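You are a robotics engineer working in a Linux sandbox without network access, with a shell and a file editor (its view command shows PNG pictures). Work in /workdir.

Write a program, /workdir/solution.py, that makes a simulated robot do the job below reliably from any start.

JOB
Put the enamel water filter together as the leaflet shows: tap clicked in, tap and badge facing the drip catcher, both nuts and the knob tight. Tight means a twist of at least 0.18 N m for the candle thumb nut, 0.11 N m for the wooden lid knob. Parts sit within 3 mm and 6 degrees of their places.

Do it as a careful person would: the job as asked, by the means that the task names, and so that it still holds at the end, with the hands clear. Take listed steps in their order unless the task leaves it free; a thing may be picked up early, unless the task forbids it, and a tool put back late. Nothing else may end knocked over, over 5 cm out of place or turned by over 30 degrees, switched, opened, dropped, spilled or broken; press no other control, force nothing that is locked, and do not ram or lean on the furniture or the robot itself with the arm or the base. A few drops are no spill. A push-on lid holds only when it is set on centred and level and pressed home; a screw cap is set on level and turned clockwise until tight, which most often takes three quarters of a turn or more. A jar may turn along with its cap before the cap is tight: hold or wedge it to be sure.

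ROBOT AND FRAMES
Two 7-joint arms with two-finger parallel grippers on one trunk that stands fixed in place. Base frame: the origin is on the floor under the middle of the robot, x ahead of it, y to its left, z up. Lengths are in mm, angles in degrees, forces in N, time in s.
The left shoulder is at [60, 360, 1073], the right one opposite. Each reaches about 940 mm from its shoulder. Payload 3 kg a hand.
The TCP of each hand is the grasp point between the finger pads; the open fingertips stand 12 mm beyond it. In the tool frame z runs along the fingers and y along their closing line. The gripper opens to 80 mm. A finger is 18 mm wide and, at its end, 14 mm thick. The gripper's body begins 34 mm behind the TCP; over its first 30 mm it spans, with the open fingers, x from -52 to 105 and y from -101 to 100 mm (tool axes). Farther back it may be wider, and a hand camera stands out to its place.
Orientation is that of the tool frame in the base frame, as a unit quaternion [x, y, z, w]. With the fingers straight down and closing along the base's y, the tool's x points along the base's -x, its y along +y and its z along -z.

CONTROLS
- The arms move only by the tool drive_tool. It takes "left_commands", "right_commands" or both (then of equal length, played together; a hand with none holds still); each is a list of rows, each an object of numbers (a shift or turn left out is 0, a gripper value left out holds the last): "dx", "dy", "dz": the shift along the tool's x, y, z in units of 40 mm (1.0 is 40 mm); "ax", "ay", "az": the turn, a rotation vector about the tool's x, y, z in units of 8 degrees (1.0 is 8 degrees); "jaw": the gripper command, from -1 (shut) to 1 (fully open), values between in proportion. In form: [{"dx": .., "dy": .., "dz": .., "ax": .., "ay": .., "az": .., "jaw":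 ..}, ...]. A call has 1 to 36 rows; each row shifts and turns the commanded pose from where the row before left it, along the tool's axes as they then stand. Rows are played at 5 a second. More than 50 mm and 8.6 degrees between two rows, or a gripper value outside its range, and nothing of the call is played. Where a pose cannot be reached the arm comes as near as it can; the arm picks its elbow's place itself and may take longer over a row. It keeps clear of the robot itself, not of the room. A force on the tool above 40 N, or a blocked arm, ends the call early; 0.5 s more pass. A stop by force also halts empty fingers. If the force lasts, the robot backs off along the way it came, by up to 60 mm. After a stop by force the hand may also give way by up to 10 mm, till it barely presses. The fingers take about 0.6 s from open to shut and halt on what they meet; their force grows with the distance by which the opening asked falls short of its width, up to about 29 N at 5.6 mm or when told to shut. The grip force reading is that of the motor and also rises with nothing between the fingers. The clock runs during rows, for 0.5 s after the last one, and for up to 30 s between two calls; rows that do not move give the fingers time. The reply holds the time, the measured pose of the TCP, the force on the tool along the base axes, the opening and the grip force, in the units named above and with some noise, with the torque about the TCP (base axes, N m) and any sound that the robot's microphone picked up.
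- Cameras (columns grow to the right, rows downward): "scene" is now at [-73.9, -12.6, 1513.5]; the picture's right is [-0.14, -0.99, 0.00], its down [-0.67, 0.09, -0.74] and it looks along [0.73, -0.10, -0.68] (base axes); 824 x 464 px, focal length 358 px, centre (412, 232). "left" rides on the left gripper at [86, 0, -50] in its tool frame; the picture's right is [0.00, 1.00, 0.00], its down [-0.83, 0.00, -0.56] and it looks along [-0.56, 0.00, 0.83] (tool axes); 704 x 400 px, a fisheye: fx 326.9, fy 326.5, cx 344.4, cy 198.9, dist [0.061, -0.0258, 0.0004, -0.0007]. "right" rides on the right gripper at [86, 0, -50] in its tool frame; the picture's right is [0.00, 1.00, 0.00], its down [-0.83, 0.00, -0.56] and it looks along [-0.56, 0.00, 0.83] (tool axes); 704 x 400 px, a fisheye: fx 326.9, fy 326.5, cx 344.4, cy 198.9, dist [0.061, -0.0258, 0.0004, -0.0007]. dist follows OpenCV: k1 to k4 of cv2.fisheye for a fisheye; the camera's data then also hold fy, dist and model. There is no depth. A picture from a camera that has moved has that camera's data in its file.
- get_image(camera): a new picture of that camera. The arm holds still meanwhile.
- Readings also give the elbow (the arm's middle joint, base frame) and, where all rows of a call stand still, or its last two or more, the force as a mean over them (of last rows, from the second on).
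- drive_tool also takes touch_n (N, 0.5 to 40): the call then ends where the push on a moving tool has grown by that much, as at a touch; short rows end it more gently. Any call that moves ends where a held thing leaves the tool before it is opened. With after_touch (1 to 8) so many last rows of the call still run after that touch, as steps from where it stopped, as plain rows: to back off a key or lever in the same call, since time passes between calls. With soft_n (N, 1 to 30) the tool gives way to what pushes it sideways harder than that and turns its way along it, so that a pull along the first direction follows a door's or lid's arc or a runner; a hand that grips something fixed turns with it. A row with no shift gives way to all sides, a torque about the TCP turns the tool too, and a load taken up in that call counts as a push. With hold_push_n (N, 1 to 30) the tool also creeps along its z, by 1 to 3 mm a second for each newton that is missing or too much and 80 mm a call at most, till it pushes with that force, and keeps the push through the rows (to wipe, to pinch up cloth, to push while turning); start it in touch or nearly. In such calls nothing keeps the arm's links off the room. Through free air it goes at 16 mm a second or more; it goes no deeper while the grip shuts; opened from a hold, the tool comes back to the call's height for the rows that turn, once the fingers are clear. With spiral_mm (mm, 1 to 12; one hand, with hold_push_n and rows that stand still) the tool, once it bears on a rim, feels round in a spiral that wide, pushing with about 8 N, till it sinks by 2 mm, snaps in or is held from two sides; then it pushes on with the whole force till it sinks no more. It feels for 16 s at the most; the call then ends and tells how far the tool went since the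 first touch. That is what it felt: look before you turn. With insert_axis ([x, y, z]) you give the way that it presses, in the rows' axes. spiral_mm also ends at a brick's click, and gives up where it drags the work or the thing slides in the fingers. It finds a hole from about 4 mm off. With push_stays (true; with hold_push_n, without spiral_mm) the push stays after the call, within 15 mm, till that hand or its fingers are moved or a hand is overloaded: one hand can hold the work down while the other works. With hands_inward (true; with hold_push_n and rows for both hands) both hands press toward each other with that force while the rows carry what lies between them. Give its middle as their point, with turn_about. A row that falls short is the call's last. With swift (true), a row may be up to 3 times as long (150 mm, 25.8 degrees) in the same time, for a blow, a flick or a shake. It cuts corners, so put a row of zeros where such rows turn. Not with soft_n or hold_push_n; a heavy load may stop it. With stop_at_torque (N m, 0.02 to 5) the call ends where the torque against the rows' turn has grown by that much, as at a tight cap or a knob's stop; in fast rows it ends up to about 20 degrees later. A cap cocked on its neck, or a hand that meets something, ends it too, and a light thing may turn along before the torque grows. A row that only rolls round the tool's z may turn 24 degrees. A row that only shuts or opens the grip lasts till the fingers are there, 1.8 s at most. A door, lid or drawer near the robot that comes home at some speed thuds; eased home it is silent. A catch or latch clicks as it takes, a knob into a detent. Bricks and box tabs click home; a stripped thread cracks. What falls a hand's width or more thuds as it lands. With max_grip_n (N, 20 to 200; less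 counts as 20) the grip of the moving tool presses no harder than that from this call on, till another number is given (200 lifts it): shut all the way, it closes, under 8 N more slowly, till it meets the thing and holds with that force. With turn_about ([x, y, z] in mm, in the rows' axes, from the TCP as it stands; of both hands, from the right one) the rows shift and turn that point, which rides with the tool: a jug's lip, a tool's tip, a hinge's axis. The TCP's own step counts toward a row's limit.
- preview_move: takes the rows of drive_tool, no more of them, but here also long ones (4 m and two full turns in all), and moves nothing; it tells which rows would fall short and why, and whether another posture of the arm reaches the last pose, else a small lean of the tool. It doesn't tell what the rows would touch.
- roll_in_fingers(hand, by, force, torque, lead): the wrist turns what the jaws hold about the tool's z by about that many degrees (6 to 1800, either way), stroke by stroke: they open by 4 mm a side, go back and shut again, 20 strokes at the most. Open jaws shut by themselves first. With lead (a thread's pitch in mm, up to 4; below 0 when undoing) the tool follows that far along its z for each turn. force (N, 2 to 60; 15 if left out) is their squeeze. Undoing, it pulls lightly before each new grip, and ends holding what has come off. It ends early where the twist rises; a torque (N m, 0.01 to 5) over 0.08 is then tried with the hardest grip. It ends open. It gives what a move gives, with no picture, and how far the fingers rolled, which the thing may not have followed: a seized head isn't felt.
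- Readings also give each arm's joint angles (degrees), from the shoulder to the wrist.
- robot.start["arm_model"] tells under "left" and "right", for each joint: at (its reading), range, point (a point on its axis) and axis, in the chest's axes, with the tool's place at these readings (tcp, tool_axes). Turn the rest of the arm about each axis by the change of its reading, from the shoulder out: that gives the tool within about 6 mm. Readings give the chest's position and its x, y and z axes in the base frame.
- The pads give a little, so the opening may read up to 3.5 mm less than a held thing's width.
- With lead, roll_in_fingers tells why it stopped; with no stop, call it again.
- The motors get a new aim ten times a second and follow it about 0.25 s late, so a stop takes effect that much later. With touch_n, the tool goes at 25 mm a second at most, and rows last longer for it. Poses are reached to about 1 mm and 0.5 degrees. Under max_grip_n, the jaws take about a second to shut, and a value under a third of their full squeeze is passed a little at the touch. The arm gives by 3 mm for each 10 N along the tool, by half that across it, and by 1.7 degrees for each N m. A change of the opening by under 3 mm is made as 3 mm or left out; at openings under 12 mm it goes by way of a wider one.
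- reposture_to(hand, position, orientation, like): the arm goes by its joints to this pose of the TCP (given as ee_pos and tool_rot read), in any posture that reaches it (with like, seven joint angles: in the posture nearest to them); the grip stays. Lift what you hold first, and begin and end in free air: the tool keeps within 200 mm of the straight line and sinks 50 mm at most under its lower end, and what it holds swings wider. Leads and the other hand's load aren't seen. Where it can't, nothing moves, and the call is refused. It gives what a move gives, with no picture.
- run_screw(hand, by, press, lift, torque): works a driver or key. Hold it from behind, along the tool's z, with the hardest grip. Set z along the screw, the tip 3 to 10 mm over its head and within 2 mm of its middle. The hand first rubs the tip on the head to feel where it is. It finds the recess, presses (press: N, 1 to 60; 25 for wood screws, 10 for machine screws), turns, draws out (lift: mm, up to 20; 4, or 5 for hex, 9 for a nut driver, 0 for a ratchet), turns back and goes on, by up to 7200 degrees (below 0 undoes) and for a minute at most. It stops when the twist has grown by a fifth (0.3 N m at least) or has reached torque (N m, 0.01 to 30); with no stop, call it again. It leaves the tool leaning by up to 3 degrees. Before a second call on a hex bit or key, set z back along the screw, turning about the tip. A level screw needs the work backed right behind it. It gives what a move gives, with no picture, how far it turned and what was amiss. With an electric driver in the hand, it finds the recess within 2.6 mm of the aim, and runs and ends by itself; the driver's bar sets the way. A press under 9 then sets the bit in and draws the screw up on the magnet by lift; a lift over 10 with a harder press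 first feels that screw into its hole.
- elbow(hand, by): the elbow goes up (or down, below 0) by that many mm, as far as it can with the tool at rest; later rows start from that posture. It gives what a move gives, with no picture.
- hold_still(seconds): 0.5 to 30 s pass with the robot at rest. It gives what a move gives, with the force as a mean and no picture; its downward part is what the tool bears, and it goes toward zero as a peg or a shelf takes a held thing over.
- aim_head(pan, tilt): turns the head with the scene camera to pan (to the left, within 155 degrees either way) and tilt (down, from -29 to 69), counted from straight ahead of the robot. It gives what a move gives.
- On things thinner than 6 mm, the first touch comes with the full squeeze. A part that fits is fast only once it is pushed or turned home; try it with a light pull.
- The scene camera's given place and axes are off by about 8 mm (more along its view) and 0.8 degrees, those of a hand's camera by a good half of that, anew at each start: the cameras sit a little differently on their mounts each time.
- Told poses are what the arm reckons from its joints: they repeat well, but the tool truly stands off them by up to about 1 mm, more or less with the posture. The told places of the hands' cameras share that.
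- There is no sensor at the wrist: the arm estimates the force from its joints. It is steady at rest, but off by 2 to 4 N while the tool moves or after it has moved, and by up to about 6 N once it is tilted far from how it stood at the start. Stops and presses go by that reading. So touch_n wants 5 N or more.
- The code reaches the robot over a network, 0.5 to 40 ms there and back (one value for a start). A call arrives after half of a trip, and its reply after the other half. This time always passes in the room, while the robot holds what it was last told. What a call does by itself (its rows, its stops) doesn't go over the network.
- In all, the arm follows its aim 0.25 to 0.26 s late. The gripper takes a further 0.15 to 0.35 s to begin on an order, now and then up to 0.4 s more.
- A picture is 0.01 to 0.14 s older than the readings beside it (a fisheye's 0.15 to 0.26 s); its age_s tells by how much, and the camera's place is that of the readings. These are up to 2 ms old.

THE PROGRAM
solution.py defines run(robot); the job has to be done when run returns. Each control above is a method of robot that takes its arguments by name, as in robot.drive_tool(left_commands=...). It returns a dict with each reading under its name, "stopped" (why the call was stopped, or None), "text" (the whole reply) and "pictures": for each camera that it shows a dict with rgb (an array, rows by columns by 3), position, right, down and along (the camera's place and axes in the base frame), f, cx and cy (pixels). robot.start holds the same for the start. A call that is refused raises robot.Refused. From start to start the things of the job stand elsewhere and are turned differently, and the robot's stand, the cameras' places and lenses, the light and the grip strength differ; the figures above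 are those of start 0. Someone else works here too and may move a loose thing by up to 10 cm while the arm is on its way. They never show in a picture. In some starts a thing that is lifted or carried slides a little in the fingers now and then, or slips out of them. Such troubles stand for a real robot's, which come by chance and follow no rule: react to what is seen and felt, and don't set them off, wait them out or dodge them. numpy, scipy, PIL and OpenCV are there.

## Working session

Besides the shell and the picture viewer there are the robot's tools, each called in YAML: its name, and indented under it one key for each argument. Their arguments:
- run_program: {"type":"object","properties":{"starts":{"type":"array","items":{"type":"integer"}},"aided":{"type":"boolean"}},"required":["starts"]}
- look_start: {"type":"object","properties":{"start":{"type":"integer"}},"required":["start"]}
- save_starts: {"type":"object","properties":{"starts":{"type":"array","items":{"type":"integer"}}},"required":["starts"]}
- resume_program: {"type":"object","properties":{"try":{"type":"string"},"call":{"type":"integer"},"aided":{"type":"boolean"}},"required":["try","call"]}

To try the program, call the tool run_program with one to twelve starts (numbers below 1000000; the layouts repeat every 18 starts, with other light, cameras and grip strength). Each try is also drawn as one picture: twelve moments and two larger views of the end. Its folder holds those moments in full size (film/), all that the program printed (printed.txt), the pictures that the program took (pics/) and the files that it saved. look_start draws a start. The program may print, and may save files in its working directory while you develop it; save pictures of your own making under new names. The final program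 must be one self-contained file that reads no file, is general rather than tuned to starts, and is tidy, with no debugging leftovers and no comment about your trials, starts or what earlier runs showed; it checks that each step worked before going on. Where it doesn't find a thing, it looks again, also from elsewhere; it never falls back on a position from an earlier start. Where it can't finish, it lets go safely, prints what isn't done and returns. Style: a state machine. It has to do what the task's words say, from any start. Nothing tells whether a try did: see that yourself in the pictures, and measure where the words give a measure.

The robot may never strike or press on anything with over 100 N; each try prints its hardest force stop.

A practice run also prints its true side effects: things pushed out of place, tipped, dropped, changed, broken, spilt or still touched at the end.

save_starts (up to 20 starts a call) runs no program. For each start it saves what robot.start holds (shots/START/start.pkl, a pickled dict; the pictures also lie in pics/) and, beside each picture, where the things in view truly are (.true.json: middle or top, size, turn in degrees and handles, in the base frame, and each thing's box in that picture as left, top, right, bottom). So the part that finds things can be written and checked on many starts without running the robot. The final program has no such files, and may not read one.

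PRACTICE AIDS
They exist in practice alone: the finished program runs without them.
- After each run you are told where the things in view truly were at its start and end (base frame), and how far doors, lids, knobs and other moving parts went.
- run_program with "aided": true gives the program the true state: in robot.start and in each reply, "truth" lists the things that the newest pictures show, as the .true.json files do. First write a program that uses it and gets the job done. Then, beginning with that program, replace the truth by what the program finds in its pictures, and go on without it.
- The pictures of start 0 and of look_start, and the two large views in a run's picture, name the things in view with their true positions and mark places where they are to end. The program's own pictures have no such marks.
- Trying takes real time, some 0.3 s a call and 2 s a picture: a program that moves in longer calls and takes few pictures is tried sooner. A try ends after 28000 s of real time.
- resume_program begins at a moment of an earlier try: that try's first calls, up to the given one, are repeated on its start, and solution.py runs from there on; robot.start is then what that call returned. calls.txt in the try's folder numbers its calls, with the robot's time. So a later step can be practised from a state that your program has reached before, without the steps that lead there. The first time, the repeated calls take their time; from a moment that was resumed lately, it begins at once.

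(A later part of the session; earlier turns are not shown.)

```bash
cd /workdir; cat src/g_work.py
```

```text
# ---------------------------------------------------------------- handling

SURVEY = (((580, 500, 1090), 0), ((700, 480, 980), -70), ((700, 120, 980), 70), ((600, 200, 1090), 0))


class Worker:
    """Looks, fetches and sets down; raises Setback where something does not work out."""

    def __init__(self, robot):
        self.arms = [Arm(robot, "left"), Arm(robot, "right")]
        self.scene = Scene()
        self.planner = Planner(self.scene, self.arms)
        self.busy = None

    def other(self, arm):
        return self.arms[arm is self.arms[0]]

    def go(self, arm, *targets, **options):
        arrived = arm.move(*targets, **options)
        self.check_load(arm)
        if not arrived:
            raise Setback(f"the {arm.side} hand stopped on its way: {arm.stopped or 'it fell short'}")

    def check_load(self, arm):
        part = arm.load
        if part:
            part.pose = arm.pose @ arm.hold
            if not arm.grips(part.kind):
                part.land()
                arm.load = None
                raise Slip(f"the {part.kind.name} is no longer in the fingers")

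    def travel(self, arm, target):
        """Takes the hand to a pose round whatever is in the way; an idle other hand parks first."""
        other = self.other(arm)
        if target is not arm.home and not other.load and not other.way_out:
            self.park(other)
        way = self.planner.route(arm, target)
        if not way:
            raise Setback(f"there is no free way for the {arm.side} hand")
        arm.way_out = None
        for stage in (way[:-1], way[-1:]) if dives(way) else (way,):
            self.go(arm, *stage, speed=CARRY if arm.load else FAST)
            arm.aim, self.busy = arm.pose, arm
            if stage[-1] is not target or not arm.load:
                arm.unwind()

    def park(self, arm):
        if arm.aim.distance_to(arm.home) > 20:
            self.travel(arm, arm.home)

    def look(self, arm):
        view = arm.look()
        self.check_load(arm)
        self.scene.notice(view, *(each.load for each in self.arms))
        return view

    def survey(self, shift):
        """Pictures of the whole table by both hands, from poses moved by shift."""
        views = []
        for arm in self.arms:
            arm.jaws(80)
            for (x, y, z), yaw in SURVEY:
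                pose = hand(np.array([x, y * arm.sign, z]) + shift, yaw * arm.sign)
                if self.planner.effort(arm, pose, 0, 80, ()) < 3:
                    self.travel(arm, pose)
                    views.append(arm.look())
            if not self.scene.known():
                views[-1].balance()
        return views

    def view_filter(self, top, back=110.0, rise=90.0, arm=None, yaw=0.0, leans=(0, 10, 20)):
        """A picture of the filter from in front of its top part and above it."""
        arm, stand = arm or self.busy, self.scene.stand.pose
        point = at_height(stand(SEAT) - back * heading(stand.yaw + yaw), top.pose.p[2] + top.kind.height + rise)
        poses = [pinch(point, stand.yaw + yaw, lean) for lean in leans]
        self.travel(arm, min(poses, key=lambda pose: round(arm.strain(pose), 0)))
        return self.look(arm)

    def measure_filter(self):
        """Measures how the stand and the pots on it sit and face; tells whether all of that showed."""
        scene = self.scene
        tank, chamber = scene.tank, scene.chamber
        top = max((part for part in scene.parts if part.placed), key=lambda part: part.pose.p[2] + part.kind.height)
        marks = [(tank, scene.tap, TAP.mark) if scene.tap.placed else (tank, tank, TANK.mark)]
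        if chamber.placed:
            marks.append((chamber, chamber, BADGE))
        upper = marks[-1][0]
        self.busy.jaws(80)
        above = self.view_filter(top, 110, 60)
        for yaw in (0, 20, -20):
            front = self.view_filter(upper, 192, 16, yaw=yaw, leans=[20])
            shown = scene.follow(scene.stand, [above, front])
            if not scene.lid.placed:
                scene.follow(upper, [above, front])
            for pot, part, shape in marks:
                shown &= scene.follow_turn(pot, part, shape, [front])
            if shown:
                return True
        return False

    def locate(self, part, arm):
        """Measures a part from where the hand is, else from higher up."""
        for _ in range(3):
            views = [self.look(arm)]
            if self.scene.follow(part, views) or (not part.placed and self.scene.search(part, views, 130)):
                return
            self.travel(arm, arm.aim.shifted(Z * 70))
        raise Setback(f"the {part.kind.name} is not where it was seen last")

    def reach_for(self, part, plan):
        """Brings the open fingers to the plan's grip; tells whether the part has stayed for it."""
        arm, planned = plan.arm, part.pose
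        arm.jaws(part.kind.gape)
        self.travel(arm, (planned @ plan.grip).shifted(Z * HOVER))
        self.locate(part, arm)
        if part.pose.distance_to(planned) > 10 or part.pose.angle_to(planned) > 8:
            return False
        grip = part.pose @ plan.grip
        arm.way_out = grip.shifted(Z * HOVER)
        self.go(arm, arm.way_out, speed=SLOW)
        down = arm.move(grip, speed=CREEP, touch_n=10) or arm.pose.p[2] < grip.p[2] + 3
        if down and part.on_table and part.kind is not TAP:
            found = self.scene.sight(part, [self.look(arm)], part.kind.held if part.kind in POTS else None)
            if found.good and (found.support > 0.85 or found.pose.distance_to(part.pose) < 3):
                part.pose = Pose.level(at_height(found.pose.p, TABLE), found.pose.yaw)
            down = grip.distance_to(part.pose @ plan.grip) < 6
        if down:
            arm.settle(part.pose @ plan.grip)
        else:
            self.back_off(arm)
        return down

    def lift(self, part, plan):
        """Shuts the fingers on a part and lifts it; a pot that slides far down in them is set back."""
        arm, origin, placed = plan.arm, part.pose, part.placed
        arm.jaws(0)
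        if not arm.grips(part.kind):
            arm.jaws(part.kind.gape)
            raise Setback(f"the fingers did not close on the {part.kind.name}")
        if part.on_table:
            part.source = origin
        part.set(origin, False)
        hold, down = arm.pose.inverse() @ origin, arm.aim
        arm.hold = arm.first_hold = hold.shifted(-Y * hold(plan.grip.p)[1])
        arm.load = part
        self.go(arm, down.shifted(Z * 35), speed=SLOW)
        if part.kind not in POTS:
            return True
        if self.check_hold(arm, self.look(arm)) and np.linalg.norm(arm.hold(plan.grip.p)) < 10:
            return True
        print(f"the {part.kind.name} has slid in the fingers and is taken anew")
        self.lower(arm, down, 0)
        self.let_go(arm, part, origin, placed)
        self.back_off(arm)
        return False

    def fetch(self, part, choose):
        """Picks the part up by the Plan that choose() gives, and gives that plan; None without one."""
        for _ in range(5):
            plan = choose()
            if not plan:
                return None
            if self.reach_for(part, plan) and self.lift(part, plan):
                return plan
        raise Setback(f"the fingers got no hold of the {part.kind.name}")

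    def check_hold(self, arm, view):
        """Measures how the load sits in the fingers, slid or not; tells whether it showed there."""
        part = arm.load
        frame, screens = hand(arm.pose.p, hand_angles(arm.pose)[0]), self.scene.screens(part)
        slides = {}
        for slide in range(0, 28 if part.kind in POTS else 12, 4):
            if slide < 12 or not any(found.good for found in slides):
                start = (arm.pose @ arm.first_hold).shifted(-Z * slide)
                for reaches in ((14, 7, 3, 2), (5, 3, 2)):
                    slides[fit(part.kind.held, start, [view], part.kind.play, reaches, screens, frame)] = slide
        found = max(slides, key=lambda each: each.merit - slides[each] / 4)
        if found.support > 0.5 and found.hits >= 12:
            arm.hold, part.pose = arm.pose.inverse() @ found.pose, found.pose
        return found.support > 0.35 or found.expected < 30

    def align(self, arm, base, place, height):
        """Brings the load to height over its place on base, by what one picture shows of both.

        Gives the tool's pose with the load in that place.
        """
        for _ in range(4):
            view = self.look(arm)
            if not self.check_hold(arm, view):
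                raise Setback(f"the {arm.load.kind.name} has shifted in the fingers")
            spread = (3, 3, 1.5, 0, 0, 2 if base.kind in (STAND, CHAMBER) else 0)
            found = self.scene.sight(base, [view], base.kind.seat, spread)
            if found.expected >= 40 and found.support < 0.3:
                raise Setback(f"the {base.kind.name} is not where it was seen last")
            target = (found.pose if found.good else base.pose) @ place @ arm.hold.inverse()
            if found.good:
                base.pose = Pose(at_height(found.pose.p, base.pose.p[2]), found.pose.R)
            above = target.shifted(Z * height)
            if flat(above.p - arm.pose.p) < 0.6 and abs(above.p[2] - arm.pose.p[2]) < 3:
                break
            arm.settle(above)
        return target

    def lower(self, arm, target, beyond):
        """Feels its way down; gives how far above the target the hand has stopped."""
        arm.move(target.shifted(-Z * beyond), speed=FEEL, touch_n=9)
        self.check_load(arm)
        return arm.pose.p[2] - target.p[2]

    def let_go(self, arm, part, pose, placed):
        part.set(pose, placed)
        arm.load = None
        arm.jaws(max(part.kind.width + 12, 26))

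    def back_off(self, arm):
        self.go(arm, arm.way_out, speed=SLOW)
        arm.way_out = None

    def put_on_table(self, arm, goal, anyhow=False):
        """Sets the load down at a goal; with anyhow, also where it meets something on the way down."""
        part, target = arm.load, goal @ arm.hold.inverse()
        self.travel(arm, target.shifted(Z * 35))
        doubt = 12 if part.kind is TAP or self.check_hold(arm, self.look(arm)) else 22
        target = goal @ arm.hold.inverse()
        arm.way_out = target.shifted(Z * HOVER)
        free = arm.move(target.shifted(Z * (doubt + 7)), speed=CREEP, touch_n=10)
        if not (free and self.lower(arm, target, 5) < doubt or anyhow):
            raise Setback(f"the {part.kind.name} has met something on its way down")
        self.let_go(arm, part, goal, False)
        self.back_off(arm)
        self.locate(part, arm)

    def relay(self, part, target, useful=lambda pose: True):
        """Moves a part to a useful spot off the stand's way to target; tells whether there was a way."""
        def choose():
            goals = [(cost, pose) for cost, pose in self.planner.spots(part, target, self.arms) if useful(pose)]
            return self.planner.transfer(part, goals, TABLE + 35)

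        plan = self.fetch(part, choose)
        if plan:
            self.put_on_table(plan.arm, plan.goal)
        return bool(plan)

    def bring(self, part, places, hover, grips=None):
        """Carries a part to hover mm over its base's origin, above one of the places (cost, pose).

        A part that no hand can take there at once is first put where one can, or has a
        neighbour moved away. Gives the arm and the place.
        """
        base, scene, kind = part.base, self.scene, part.kind

        def choose(start=None):
            goals = [(cost, base.pose @ place) for cost, place in places]
            return self.planner.transfer(part, goals, base.pose.p[2] + hover, grips, start=start)

        @functools.cache
        def leads_on(x, y, yaw):
            return bool(choose(Pose.level([x, y, TABLE], yaw)))

        def useful(pose):
            return leads_on(*pose.p[:2], 0 if kind.round else round(pose.yaw) % 180)

        for _ in range(4):
            plan = self.fetch(part, choose)
            if plan:
                above = Pose(at_height(plan.goal.p, base.pose.p[2] + hover), plan.goal.R)
                self.travel(plan.arm, above @ plan.arm.hold.inverse())
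                plan.arm.way_out = plan.arm.aim
                return plan.arm, base.pose.inverse() @ plan.goal
            if kind is TAP or not self.relay(part, scene.stand.pose, useful):
                others = scene.known(part, scene.stand, scene.tap, scene.rest)
                gaps = {each: each.gap(kind, part.pose) for each in others if not each.placed}
                if not any(self.relay(each, scene.stand.pose, lambda pose: part.gap(each.kind, pose) > 100)
                           for each in sorted(gaps, key=gaps.get) if gaps[each] < 100):
                    break
        raise Setback(f"no hand can take the {kind.name} to its place")

    def leave(self, arm):
        """Lowers the load straight down till it bears on something, and lets go of it there."""
        part = arm.load
        arm.move(arm.aim.shifted(Z * (TABLE - 5 - part.pose.p[2])), speed=CREEP, touch_n=9)
        self.let_go(arm, part, arm.pose @ arm.hold, False)
        part.land()
        arm.way_out = arm.aim.shifted(Z * 45)
        self.back_off(arm)

    def discard(self, arm):
        """Puts what the hand holds back where it came from, else on a free spot, else straight down."""
        part, grip = arm.load, arm.hold.inverse()
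        goals = [] if part.kind is TAP else self.planner.spots(part, self.scene.stand.pose, [arm])
        if all(other.gap(part.kind, part.source) > 3 for other in self.scene.known(part, self.scene.rest)):
            goals += [(0, pose) for pose in (spins(part.source) if part.kind.round else [part.source])]
        costs = [cost + self.planner.effort(arm, goal @ grip, HOVER, part.kind.gape, (part, self.scene.rest))
                 for cost, goal in goals]
        if min(costs, default=np.inf) < np.inf:
            self.put_on_table(arm, goals[np.argmin(costs)][1], True)
        else:
            self.leave(arm)
```

```bash
cd /workdir; cat src/h_job.py
```

```text
# ---------------------------------------------------------------- the job

# A thread ends at top in its base's frame and takes its part travel mm above the part's place.
# The fingers hold the part at grip over its foot. It counts as tight after two twists (N m) above firm
# or one above sure; both lie above the twist that is asked for by more than the reading's noise.
Thread = collections.namedtuple("Thread", "top travel grip firm sure")
THREADS = {NUT: Thread(84.0, 7.4, 18.5, 0.22, 0.29), KNOB: Thread(51.0, 3.7, 19.0, 0.17, 0.23)}
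PITCH, LONG_STROKE, SHORT_STROKE, LAST_STROKE = 1.25, 280.0, 13.0, 9.0
TIPPED = Pose([-25, 0, 0], turn(Y, -8)) @ Pose([25, 0, 0])


class Job(Worker):
    """The state machine: each state does a piece of its step, checks it and gives the next state."""

    def __init__(self, robot):
        super().__init__(robot)
        self.troubles = (Setback, robot.Refused)
        self.target, self.tight, self.turned = None, set(), collections.Counter()

    def run(self):
        state, visits, setbacks = self.take_stock, collections.Counter(), collections.Counter()
        while state:
            name = state.__name__
            visits[name] += 1
            try:
                state = state()
            except self.troubles as trouble:
                print(f"{name}: {trouble}")
                setbacks[name] += 1
                state = self.recover
            if setbacks[name] > 4 or visits[name] > 30:
                state = self.give_up()

    def take_stock(self):
        """Finds the loose parts. One that is hidden now but was seen before is sought from close by in its turn."""
        for shift in ([0, 0, 0], [-40, -70, 30], [30, 60, -20]):
            if not self.scene.take_stock(self.survey(shift)):
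                break
        unseen = [part.kind.name for part in self.scene.parts if not part.pose]
        if unseen:
            raise Setback("cannot find the " + ", ".join(unseen))
        if self.scene.tank.placed:
            self.measure_filter()
        return self.stand_up

    def stand_up(self):
        """Takes a fallen candle with the hand leaning along it and swings it upright, if need be on its head."""
        candle = next((each for each in self.scene.candles if each.kind is FALLEN_CANDLE), None)
        if not candle:
            return self.place_stand
        stand, ends = self.scene.stand.pose, (LAID, Pose.level(0 * Z, 180) @ LAID)

        def choose():
            goals = [(cost + 6 * (end is not LAID), pose @ end.inverse())
                     for cost, pose in self.planner.spots(candle, stand, self.arms) for end in ends]
            return self.planner.transfer(candle, goals, TABLE + 70)

        plan = self.fetch(candle, choose)
        if plan:
            arm, end = plan.arm, min(ends, key=lambda each: (plan.goal @ each).tilt)
            arm.hold = arm.first_hold = arm.hold @ end
            candle.kind = CANDLE
            self.put_on_table(arm, plan.goal @ end)
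        elif not self.relay(candle, stand):
            raise Setback("no hand can take the fallen candle")
        return self.stand_up

    def place_stand(self):
        """Draws the stand, by the inside of its frame, to where both hands reach over it."""
        stand, catcher = self.scene.stand, self.scene.catcher
        there = self.target and stand.pose.distance_to(self.target) < 12
        if catcher.placed or (there and self.planner.can_take(catcher)):
            return self.place_catcher
        target = self.target = self.planner.stand_target()
        if stand.pose.distance_to(target) < 6:
            return self.place_catcher
        blocking = self.planner.in_way(target)
        if blocking:
            if not any(self.relay(part, target) for part in blocking if part.kind not in (TAP, REST)):
                raise Setback("there is no room for the stand")
            return self.place_stand
        plan = self.planner.transfer(stand, [(0, target)], TABLE + HOVER)
        if not plan:
            raise Setback("no hand reaches the stand")
        if self.reach_for(stand, plan):
            arm = plan.arm
            arm.jaws(80)
            if not 60 < arm.opening < 74:
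                raise Setback("the fingers are not in the stand's frame")
            drawn = arm.move(target @ plan.grip, speed=SLOW)
            stand.pose = Pose.level(at_height((arm.pose @ plan.grip.inverse()).p, TABLE), target.yaw)
            arm.jaws(STAND.gape)
            arm.way_out = arm.aim.shifted(Z * 90)
            if not drawn:
                raise Setback("the stand has caught on something")
            self.back_off(arm)
            self.locate(stand, arm)
        return self.place_stand

    def confirm(self, part, view, within=3.0):
        """Checks in a picture that a part sits in its place; if not, it counts as loose again."""
        scene = self.scene
        if part.base is scene.stand:
            scene.follow(scene.stand, [view])
        found = scene.sight_on_base(part, [view])
        if not found.good:
            part.set(part.pose, False)
            raise Setback(f"the {part.kind.name} does not show in its place")
        off = found.pose.p - part.goal.p
        sits = bool(flat(off) < within and abs(off[2]) < 3.5 and found.pose.tilt < ASKEW)
        part.set(Pose.level(found.pose.p - Z * off[2], found.pose.yaw) if sits else found.pose, sits)
        return sits

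    def put(self, arm, part, place, near):
        """Aligns the load from near mm above its place and lowers it there."""
        for nudge in (0 * Z, *heading(np.array([180, 0, 270, 90, 45, 225, 135, 315])) * 1.6):
            target = self.align(arm, part.base, place, near).shifted(nudge)
            arm.settle(target.shifted(Z * near))
            if self.lower(arm, target, 5 if place.p[2] < part.place.p[2] + 7.5 else 0) < 3.5:
                return
            self.go(arm, target.shifted(Z * near), speed=CREEP)
        raise Setback(f"the {part.kind.name} does not go down into its place")

    def set_on(self, part, places, hover, near, grips=None):
        """Carries a part over its base, sets it down in one of the places and lets go of it.

        The check that follows also tells about a part that has left the fingers early.
        """
        arm, place = self.bring(part, places, hover, grips)
        with contextlib.suppress(Slip):
            self.put(arm, part, place, near - place.p[2])
        self.let_go(arm, part, part.goal @ Pose.level(0 * Z, place.yaw), True)
        arm.way_out = arm.aim.shifted(Z * max(hover - place.p[2], 45))
        self.back_off(arm)

    def place_catcher(self):
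        """Sets the catcher into the frame, near edge first, which keeps the hand off the seat."""
        catcher = self.scene.catcher
        if catcher.placed:
            return self.place_tank
        places = [(0, catcher.place @ TIPPED @ Pose.level(0 * Z, yaw)) for yaw in (0, 180)]
        self.set_on(catcher, places, 50, 34)
        self.confirm(catcher, self.view_filter(self.scene.stand, 130, 70))
        return self.place_catcher

    def facing(self, pot):
        """By how many degrees the pot's mark is turned away from the catcher."""
        return wrap(pot.pose.yaw - self.scene.stand.pose.yaw)

    def place_pot(self, pot, wanted, within):
        """Sets a pot on its base or turns it there; tells whether it already sat as wanted."""
        if pot.placed and abs(self.facing(pot) - wanted) < 2.5:
            return True
        base = pot.base
        aim = self.scene.stand.pose.yaw + wanted - base.pose.yaw
        places = [(0 if miss == 0 else 8 + abs(miss) / 30, pot.place @ Pose.level(0 * Z, aim + miss))
                  for miss in (0, 30, -30, 60, -60, 90, -90, 135, -135, 180)]
        hover = base.kind.height + 14
        sighted = [grip for grip in pot.kind.grips if grip(CAMERA_ON_TOOL)[2] > POT_HEIGHT]
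        self.set_on(pot, places, hover, hover - 3, sighted)
        views = [self.view_filter(pot, yaw=yaw * self.busy.sign) for yaw in (-25, 15)]
        if self.confirm(pot, views[-1], within) and not self.scene.find_yaw(pot, views):
            print(f"the mark of the {pot.kind.name} is not on the near side")
        return False

    def place_tank(self):
        if self.scene.tap.placed or self.place_pot(self.scene.tank, 1.0, 2.5):
            return self.fit_tap
        return self.place_tank

    def hold_tank(self, helper, arm, pose):
        """Takes the tank by its far rim, clear of the other arm at that pose."""
        tank, theirs = self.scene.tank, arm.body(pose, arm.opening)

        def apart(grip):
            ours = helper.body(tank.pose @ grip, TANK.gape)
            gaps = np.linalg.norm(ours[:, None, :3] - theirs[:, :3], axis=-1) - ours[:, 3:] - theirs[:, 3]
            return gaps.min() > 25

        grips = [grip for grip in TANK.grips if 10 < helper.sign * azimuth(grip.p) < 50 and apart(grip)]
        plan = self.planner.transfer(tank, [(0, tank.pose)], tank.pose.p[2], grips, [helper])
        if not plan or not self.reach_for(tank, plan):
            raise Setback("the second hand cannot hold the tank")
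        helper.jaws(0)
        if not helper.grips(TANK):
            raise Setback("the fingers did not close on the tank")

    def aim_tap(self, arm):
        """Looks at the socket past the held tap; gives the tool's pose with the tap in it."""
        scene = self.scene
        tank, screens = scene.tank.pose, scene.screens(scene.tank)
        for shift in ([-5, 50, 45], [-5, -50, 45], [-20, 30, 20]):
            self.go(arm, arm.way_out, arm.way_out.shifted(np.multiply(shift, [1, arm.sign, 1])), speed=SLOW)
            view = self.look(arm)
            socket = max((fit(TANK.mark, tank.shifted(Y * y), [view], (0.5, 2, 2, 0, 0, 0), (10, 5, 3, 2), screens)
                          for y in (0, -5, 5)), key=lambda found: found.merit)
            if socket.hits >= 15 and socket.support > 0.45:
                return socket.pose @ scene.tap.place @ arm.hold.inverse()
        raise Setback("the tap's socket is not where it was seen last")

    def push_home(self, arm, target, along):
        """Pushes in small steps till the tap snaps in, then eases off; tells whether it has.

        A touch far short of the target is one on the socket's face, and is not pushed on.
        """
        arm.settle(target.shifted(-along * 22))
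        arm.rest()
        free, arm.sounds = arm.force @ along, ""
        arm.move(target.shifted(along * 4), speed=FEEL, touch_n=8)
        for _ in range(20):
            force = free - arm.force @ along
            if "snap" in arm.sounds or force > (26 if (target.p - arm.pose.p) @ along < 9 else 10):
                break
            arm.move(arm.aim.shifted(along * 1.2), speed=FEEL)
        for _ in range(20):
            if free - arm.force @ along < 5:
                break
            arm.move(arm.aim.shifted(-along * 1.0), speed=FEEL)
        return "snap" in arm.sounds

    def fit_tap(self):
        scene = self.scene
        tap, tank = scene.tap, scene.tank
        if tap.placed:
            return self.place_chamber
        arm, _ = self.bring(tap, [(0, tap.place.shifted(-X * 36))], 0)
        helper, along = self.other(arm), tank.pose.R[:, 0]
        self.hold_tank(helper, arm, tap.goal @ arm.hold.inverse())
        for nudge in ([0, 0, 0], [0, 0, 3], [0, 0, -3], [0, 0, 6], [0, 3, 0], [0, -3, 0], [0, 0, 9]):
            target = self.aim_tap(arm).shifted(nudge)
            self.go(arm, target.shifted(-along * 36), speed=SLOW)
            if self.push_home(arm, target, along):
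                break
        else:
            raise Setback("the tap does not click in")
        self.let_go(arm, tap, tap.goal, True)
        arm.way_out = arm.aim @ Pose(-Z * 70)
        self.back_off(arm)
        helper.jaws(TANK.gape)
        self.back_off(helper)
        if "pop" in arm.sounds:
            raise Setback("the tap has come out again")
        view = self.view_filter(tank, arm=arm)
        self.confirm(tank, view, 4)
        if view.share(WOOD, tap.pose([[x, 0, 44] for x in range(-14, 5)])) > 0.5:
            tap.set(Pose.level(at_height(tap.pose.p, TABLE)), False)
            raise Setback("the tap does not show in its socket")
        return self.place_tank

    def place_chamber(self):
        if self.scene.seals[0].placed or self.place_pot(self.scene.chamber, 1.5, 3.5):
            return self.place_seals
        return self.place_chamber

    def thread_on(self, part, heights):
        """Lets a part down a rod of the chamber to one of these heights; gives a view of the result."""
        places = [((z - heights[0]) / 4, pose) for z in heights for pose in spins(Pose(at_height(part.place.p, z)))]
        self.set_on(part, places, POT_HEIGHT + 12, ROD_TOP + 7)
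        return self.view_filter(part.base, 20, 60)

    def place_seals(self):
        for seal in self.scene.seals:
            if not seal.placed:
                view = self.thread_on(seal, (83, 91))
                if view.share(RED, seal.pose(10 * heading(np.arange(0, 360, 10)) + Z * SEAL.height)) < 0.45:
                    seal.set(seal.pose, False)
                    raise Setback("the candle seal is not round its rod")
        return self.place_candles

    def place_candles(self):
        for candle in self.scene.candles:
            if not candle.placed and not self.confirm(candle, self.thread_on(candle, (24, 32)), 4):
                raise Setback("the filter candle is not down on its seal")
        return self.fit_nuts

    def engage(self, arm, part, place):
        """Brings a nut or knob down to where its thread takes."""
        near = THREADS[part.kind].top + 7 - place.p[2]
        for _ in range(3):
            target = self.align(arm, part.base, place, near)
            arm.settle(target.shifted(Z * near))
            self.lower(arm, target, 3)
            for search in ({}, {"spiral_mm": 2}, {"spiral_mm": 4}):
                arm.press([{}] * 5, 8, **search)
                self.check_hold(arm, self.look(arm))
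                if part.pose.p[2] < part.base.pose(place.p)[2] + 3:
                    return
            self.go(arm, target.shifted(Z * near), speed=CREEP)
        raise Setback(f"the {part.kind.name} does not find its thread")

    def stroke(self, arm, part, degrees, push):
        """Turns a part clockwise, pushing down so that what lies below does not turn along.

        Gives the twist that it held against at the end, which is what goes when the fingers open.
        """
        kind, thread = part.kind, THREADS[part.kind]
        rise = max(thread.travel - PITCH * self.turned[part] / 360, 0)
        point = at_height(part.pose.p, part.goal.p[2] + rise + thread.grip)
        roll = arm.roll(arm.pose)
        if roll - degrees < -LONG_STROKE / 2:
            roll = max(degrees - LONG_STROKE / 2, 100)
        grip = hand(point, arm.mid_yaw(point) + roll)
        self.go(arm, grip)
        arm.settle(grip)
        arm.jaws(0)
        if not arm.grips(kind):
            part.set(part.pose, self.turned[part] > 0)
            raise Setback(f"the fingers did not close on the {kind.name}")
        count = int(max(degrees / 20, 4))
        rows = [{}] * 4 + [{"az": degrees / count / 8}] * count + [{}] * 4
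        arm.press(rows, push, **({"stop_at_torque": 0.4} if degrees > SHORT_STROKE else {}))
        self.turned[part] += roll - arm.roll(arm.pose)
        held = arm.torque[2]
        arm.jaws(kind.width + 10)
        twist = held - arm.torque[2]
        arm.move(arm.pose)
        return twist

    def screw_down(self, arm, part):
        """Runs a part down its thread in long strokes, then tightens it in short ones.

        The twist comes and goes as the fingers slip over the ribs, so every high reading counts.
        Once the part bears, the push eases, which leaves the fingers more friction for the twist.
        """
        thread = THREADS[part.kind]
        run = (thread.travel - 0.3) / PITCH * 360
        for _ in range(12):
            free = run - self.turned[part]
            if free < 2 * SHORT_STROKE or self.stroke(arm, part, min(free, LONG_STROKE), 6) > thread.firm:
                break
        twist = bearing = proof = 0
        for _ in range(70):
            degrees = LAST_STROKE if twist > 0.12 else SHORT_STROKE
            twist = self.stroke(arm, part, degrees, float(np.clip(17 - bearing, 6, 13)))
            bearing += twist > 0.12 or bearing > 1
            proof += int(twist > thread.firm) + int(twist > thread.sure)
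            if proof >= 2:
                return
        raise Setback(f"the {part.kind.name} does not get tight")

    def screw_on(self, part, hover):
        """Carries a nut or knob over its thread, at hover mm above its base's origin, and screws it tight."""
        kind, arm = part.kind, self.busy
        if part.placed:
            arm = min(self.arms, key=lambda each: each.strain(hand(part.pose.p, each.mid_yaw(part.pose.p))))
            arm.jaws(kind.width + 10)
            self.travel(arm, hand(part.pose.p + Z * 55, arm.mid_yaw(part.pose.p)))
            self.locate(part.base, arm)
            arm.way_out = arm.aim
        else:
            places = [(0, pose) for pose in spins(part.place.shifted(Z * THREADS[kind].travel))]
            arm, place = self.bring(part, places, hover, [grip for grip in kind.grips if grip.R[2, 2] < -0.999])
            with contextlib.suppress(Slip):
                self.engage(arm, part, place)
            self.let_go(arm, part, Pose(at_height(part.pose.p, part.goal.p[2])), True)
            arm.move(arm.pose)
        self.screw_down(arm, part)
        arm.way_out = arm.aim.shifted(Z * 45)
        self.back_off(arm)
        self.tight.add(part)

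    def fit_nuts(self):
        for nut in self.scene.nuts:
            if nut not in self.tight:
                self.measure_filter()
                self.screw_on(nut, CANDLE.height + 34)
        return self.square_up

    def turn_back(self, pot, handle):
        """Turns a pot in its seat, by its own rim or by the tap, till it is centred and faces the catcher."""
        off, axis = at_height(self.scene.tank.goal.p - pot.pose.p, 0), Pose(pot.pose.p)
        step = np.r_[off, -self.facing(pot) * Z]
        plan = self.planner.transfer(handle, [(0, handle.pose.nudged(step, axis))], handle.pose.p[2] + HOVER)
        if not plan:
            raise Setback(f"no hand can turn the {pot.kind.name}")
        if self.reach_for(handle, plan):
            arm = plan.arm
            arm.jaws(0)
            if arm.grips(handle.kind):
                way = [arm.aim.nudged(share * step, axis) for share in (0, 0.25, 0.5, 0.75, 1)]
                self.go(arm, *[pose.shifted(Z * 1.5 * (handle is pot)) for pose in way], way[-1], speed=CREEP)
                arm.settle(way[-1])
                pot.pose = pot.pose.nudged(step, axis)
            arm.jaws(handle.kind.gape)
            arm.way_out = arm.aim.shifted(Z * HOVER)
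            self.back_off(arm)

    def square_up(self):
        """Checks by the tap and the badge that no pot has turned along, and turns back one that has."""
        scene = self.scene
        tank, chamber = scene.tank, scene.chamber
        for tries_left in (4, 3, 2, 1, 0):
            if not self.measure_filter():
                raise Setback("the tap and the badge do not show")
            askew = abs(self.facing(chamber)) > 2.5 or (flat(chamber.pose.p - tank.goal.p) > 2.2 and tries_left > 2)
            if tries_left and abs(self.facing(tank)) > 3.2:
                self.turn_back(tank, scene.tap)
            elif tries_left and askew and not scene.lid.placed:
                self.turn_back(chamber, chamber)
            else:
                return self.finish if scene.knob in self.tight else self.place_lid

    def place_lid(self):
        lid = self.scene.lid
        if lid.placed:
            return self.fit_knob
        self.set_on(lid, [(0, pose) for pose in spins(lid.place)], POT_HEIGHT + 14, POT_HEIGHT + 11)
        self.confirm(lid, self.view_filter(lid, 60, 35), 3.5)
        return self.place_lid

    def fit_knob(self):
        self.screw_on(self.scene.knob, LID.height + 10)
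        return self.square_up

    def finish(self):
        for arm in self.arms:
            self.park(arm)
        askew = [pot.kind.name for pot in (self.scene.tank, self.scene.chamber) if abs(self.facing(pot)) > 6]
        print(f"Not done: the {askew[0]} is askew." if askew else "The water filter is put together.")

    def clear_hands(self):
        """Gets both hands out of the work and puts down what they hold."""
        for arm in sorted(self.arms, key=lambda arm: not arm.load):
            if arm.way_out:
                if not arm.load:
                    arm.jaws(STAND.gape if arm.opening > 60 else arm.opening + 20)
                arm.aim = arm.pose
                self.back_off(arm)
        for arm in self.arms:
            if arm.load:
                self.discard(arm)

    def recover(self):
        self.clear_hands()
        return self.take_stock

    def give_up(self):
        with contextlib.suppress(*self.troubles):
            self.clear_hands()
        for arm in self.arms:
            with contextlib.suppress(*self.troubles):
                if arm.load:
                    self.leave(arm)
                self.park(arm)
        screwed = (NUT, KNOB)
        left = [part.kind.name for part in self.scene.parts
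                if part.base and not (part in self.tight if part.kind in screwed else part.placed)]
        print("Not done: " + ", ".join(left))


def run(robot):
    Job(robot).run()
```

```bash
cd /workdir; cat src/f_plan.py
```

```text
# ---------------------------------------------------------------- planning

Plan = collections.namedtuple("Plan", "cost arm grip goal")
LEAFLETS_X = 1005.0
STAND_X = 662.0
HOVER = 60.0


def spins(pose):
    return [pose @ Pose.level(0 * Z, yaw) for yaw in range(0, 360, 15)]


def dives(way):
    """Whether a way ends with a long descent, before which the elbow can be unwound."""
    return len(way) > 1 and way[-2].p[2] > way[-1].p[2] + 30


class Planner:
    """Chooses ways, grips and places that keep the arms clear of the scene."""

    def __init__(self, scene, arms):
        self.scene, self.arms = scene, arms

    def gaps(self, arm, poses, opening, but=(), loaded=False, since=None):
        """For each pose, how near the arm (with its load, if loaded) comes to anything."""
        spheres = np.array([arm.body(pose, opening, since) for pose in poses])
        gaps = np.minimum(LEAFLETS_X - spheres[..., 0], spheres[..., 2] - TABLE)
        gaps[:, :2 * len(FINGER)] = np.inf
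        if loaded:
            cloud = np.array([(pose @ arm.hold)(arm.load.kind.cloud) for pose in poses])
            spheres = np.hstack([spheres, np.pad(cloud, ((0, 0), (0, 0), (0, 1)))])
            gaps = np.hstack([gaps, np.full(cloud.shape[:2], np.inf)])
        centres, radii = spheres[..., :3], spheres[..., 3]
        for part in self.scene.known(*but):
            near = np.linalg.norm((centres - part.pose.p)[..., :2], axis=-1) < part.kind.radius + radii + 40
            if near.any():
                gaps[near] = np.minimum(gaps[near], part.distance(centres[near]))
        return (gaps - radii).min(1)

    def route(self, arm, target):
        """The waypoints of a short and roomy way to the target, or None."""
        start = arm.aim

        def exits(pose, z):
            inward = unit(at_height(arm.shoulder - pose.p, 0))
            return [Pose(at_height(pose.p + pull * inward, z), pose.R) for pull in (0, 60, 130)]

        def length(way):
            return sum(a.distance_to(b) for a, b in zip([start, *way], way))

        ways, low = [[target]], max(start.p[2], target.p[2])
        for z in (low, low + 15, *range(int(low) + 40, 1170, 50)):
            for first, last in itertools.product(exits(start, z), exits(target, z)):
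                middle = arm.between(first, last, 1e3, 1e3)[0]
                detour = Pose([540, (first.p[1] + last.p[1]) / 2, z], middle.R)
                ways += [[first, last, target], [first, detour, last, target]]
        first_gap, last_gap = self.gaps(arm, [start, target], arm.opening, [arm.load], bool(arm.load))
        least = min(3.0, first_gap - 0.5, max(last_gap - 0.5, 0))
        best_cost, best = np.inf, None
        for way in sorted(ways, key=length):
            if length(way) > best_cost:
                break
            legs = [arm.between(a, b, 20, 10) for a, b in zip([start, *way], way)]
            strain = max(arm.strain(pose) for pose in sum(legs, [])[len(way) > 1:])
            if strain < np.inf:
                fresh = [start] * (len(way) - 1) + [way[-2] if dives(way) else start]
                gaps = np.hstack([self.gaps(arm, leg, arm.opening, [arm.load], bool(arm.load), since)
                                  for leg, since in zip(legs, fresh)])
                cost = length(way) + 30 * strain + 4 * np.maximum(30 - gaps, 0).sum()
                if gaps.min() > least and cost < best_cost:
                    best_cost, best = cost, way
        return best

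    def effort(self, arm, pose, rise, opening, but):
        """How awkward it is to come down by rise to a pose: 0 at best, inf if it cannot be done."""
        strain = max(arm.strain(pose, 4), arm.strain(pose.shifted(Z * rise), 4))
        if strain == np.inf:
            return strain
        gap = self.gaps(arm, [pose.shifted(Z * rise * s) for s in (0, 0.3, 0.65, 1)], opening, but).min()
        lean = np.linalg.norm(hand_angles(pose)[1])
        return strain + 20 / gap + lean / 20 if gap > 1.5 else np.inf

    def transfer(self, part, goals, hover_z, grips=None, arms=None, start=None):
        """The easiest Plan that takes the part (from start) to one of the goals (cost, pose), or None."""
        kind, start = part.kind, start or part.pose
        picks = [(self.effort(arm, start @ grip, HOVER, kind.gape, self.scene.under(part)), arm, grip)
                 for arm in arms or self.arms for grip in grips or kind.grips]
        best, efforts = Plan(np.inf, None, None, None), {}
        for cost, arm, grip in sorted(picks, key=lambda pick: pick[0]):
            for extra, goal in goals:
                if cost + extra < best.cost:
                    pose = goal @ grip
                    key = (arm, *np.round(pose.p, 1), *np.round(pose.R.ravel(), 2))
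                    if key not in efforts:
                        efforts[key] = self.effort(arm, pose, hover_z - goal.p[2], kind.width + 12, (part,))
                    if cost + extra + efforts[key] < best.cost:
                        best = Plan(cost + extra + efforts[key], arm, grip, goal)
        return best if best.arm else None

    def sweep(self, target):
        """The poses that the stand passes on its way to a target."""
        start = self.scene.stand.pose
        return [Pose.level(start.p + s * (target.p - start.p), start.yaw + s * wrap(target.yaw - start.yaw))
                for s in np.linspace(0.2, 1, 5)]

    def can_take(self, part, limit=np.inf):
        """Whether some hand gets at a part with less than that effort."""
        return any(self.effort(arm, part.pose @ grip, HOVER, part.kind.gape, self.scene.under(part)) < limit
                   for grip in part.kind.grips for arm in self.arms)

    def shut_in(self, part, target):
        """Whether the filter, standing at the target and built up to this part, keeps the hands from it."""
        if part.kind is REST or part.gap(STAND, target) > 130:
            return False
        future = self.scene.copy()
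        future.stand.pose = target
        for pot in (future.tank, future.chamber)[:{CATCHER: 0, TANK: 0, TAP: 1, CHAMBER: 1}.get(part.kind, 2)]:
            pot.set(pot.goal, True)
        return not Planner(future, self.arms).can_take(future.parts[self.scene.parts.index(part)], 6)

    def in_way(self, target):
        """The loose parts that the stand would hit on its way to a target, or shut in there."""
        stand = self.scene.stand

        def hit(part):
            least = min(14, part.gap(STAND, stand.pose) - 1)
            return any(part.gap(STAND, pose) < least for pose in self.sweep(target))

        return [part for part in self.scene.known(stand)
                if hit(part) or (self.shut_in(part, target) and self.can_take(part))]

    def stand_target(self):
        """Where both hands reach all of the filter, with the fewest parts to be moved aside."""
        scene = self.scene
        side = 0.2 * np.mean([part.pose.p[1] for part in scene.known() if part.kind.radius < 30])
        burdens, cornered = {TAP: 100, REST: 100, LID: 5, TANK: 5, CHAMBER: 5}, not self.can_take(scene.catcher)
        best_cost, best = np.inf, None
        for cost, y, yaw in sorted((((y - side) / 45) ** 2 + abs(yaw) / 15, y, yaw)
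                                   for y in range(-140, 141, 10) for yaw in (-6, 0, 6)):
            if cost < best_cost:
                target = Pose.level([STAND_X, y, TABLE], yaw)
                cost += sum(burdens.get(part.kind, 1) for part in self.in_way(target))
                cost += 50 * (cornered and self.shut_in(scene.catcher, target))
                if cost < best_cost:
                    best_cost, best = cost, target
        return best

    def spots(self, part, target, arms):
        """Goals (cost, pose) on the bare table, off the stand's way, that these arms reach well."""
        scene, kind = self.scene, part.kind
        cells = GRID[::6, ::6].reshape(-1, 3)
        room = CELL * ndimage.distance_transform_edt(np.pad(scene.bare, 1))[1:-1:6, 1:-1:6].ravel() + 20
        for other in scene.known(part):
            room = np.minimum(room, other.distance(cells + Z * 10) - other.kind.height / 6)
        for pose in self.sweep(target):
            room = np.minimum(room, STAND.distance(pose, cells + Z * 10))
        room = np.minimum(room, np.linalg.norm((cells - target(SEAT))[:, :2], axis=1) - 130) - kind.radius
        costs = 80 / np.clip(room, 1, 80) + np.linalg.norm(cells - part.pose.p, axis=1) / 400
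        goals = []
        for arm in arms:
            span = np.linalg.norm((cells - arm.shoulder)[:, :2], axis=1)
            usable = (room > 20) & (span > 520) & (span < 740) & (np.abs(cells[:, 1]) < 550 - kind.radius)
            for _ in range(4):
                if usable.any():
                    k = np.where(usable, costs, np.inf).argmin()
                    goals += [(costs[k], pose) for pose in spins(Pose.level(cells[k], part.pose.yaw))]
                    usable &= np.linalg.norm(cells - cells[k], axis=1) > 60
        return goals
```

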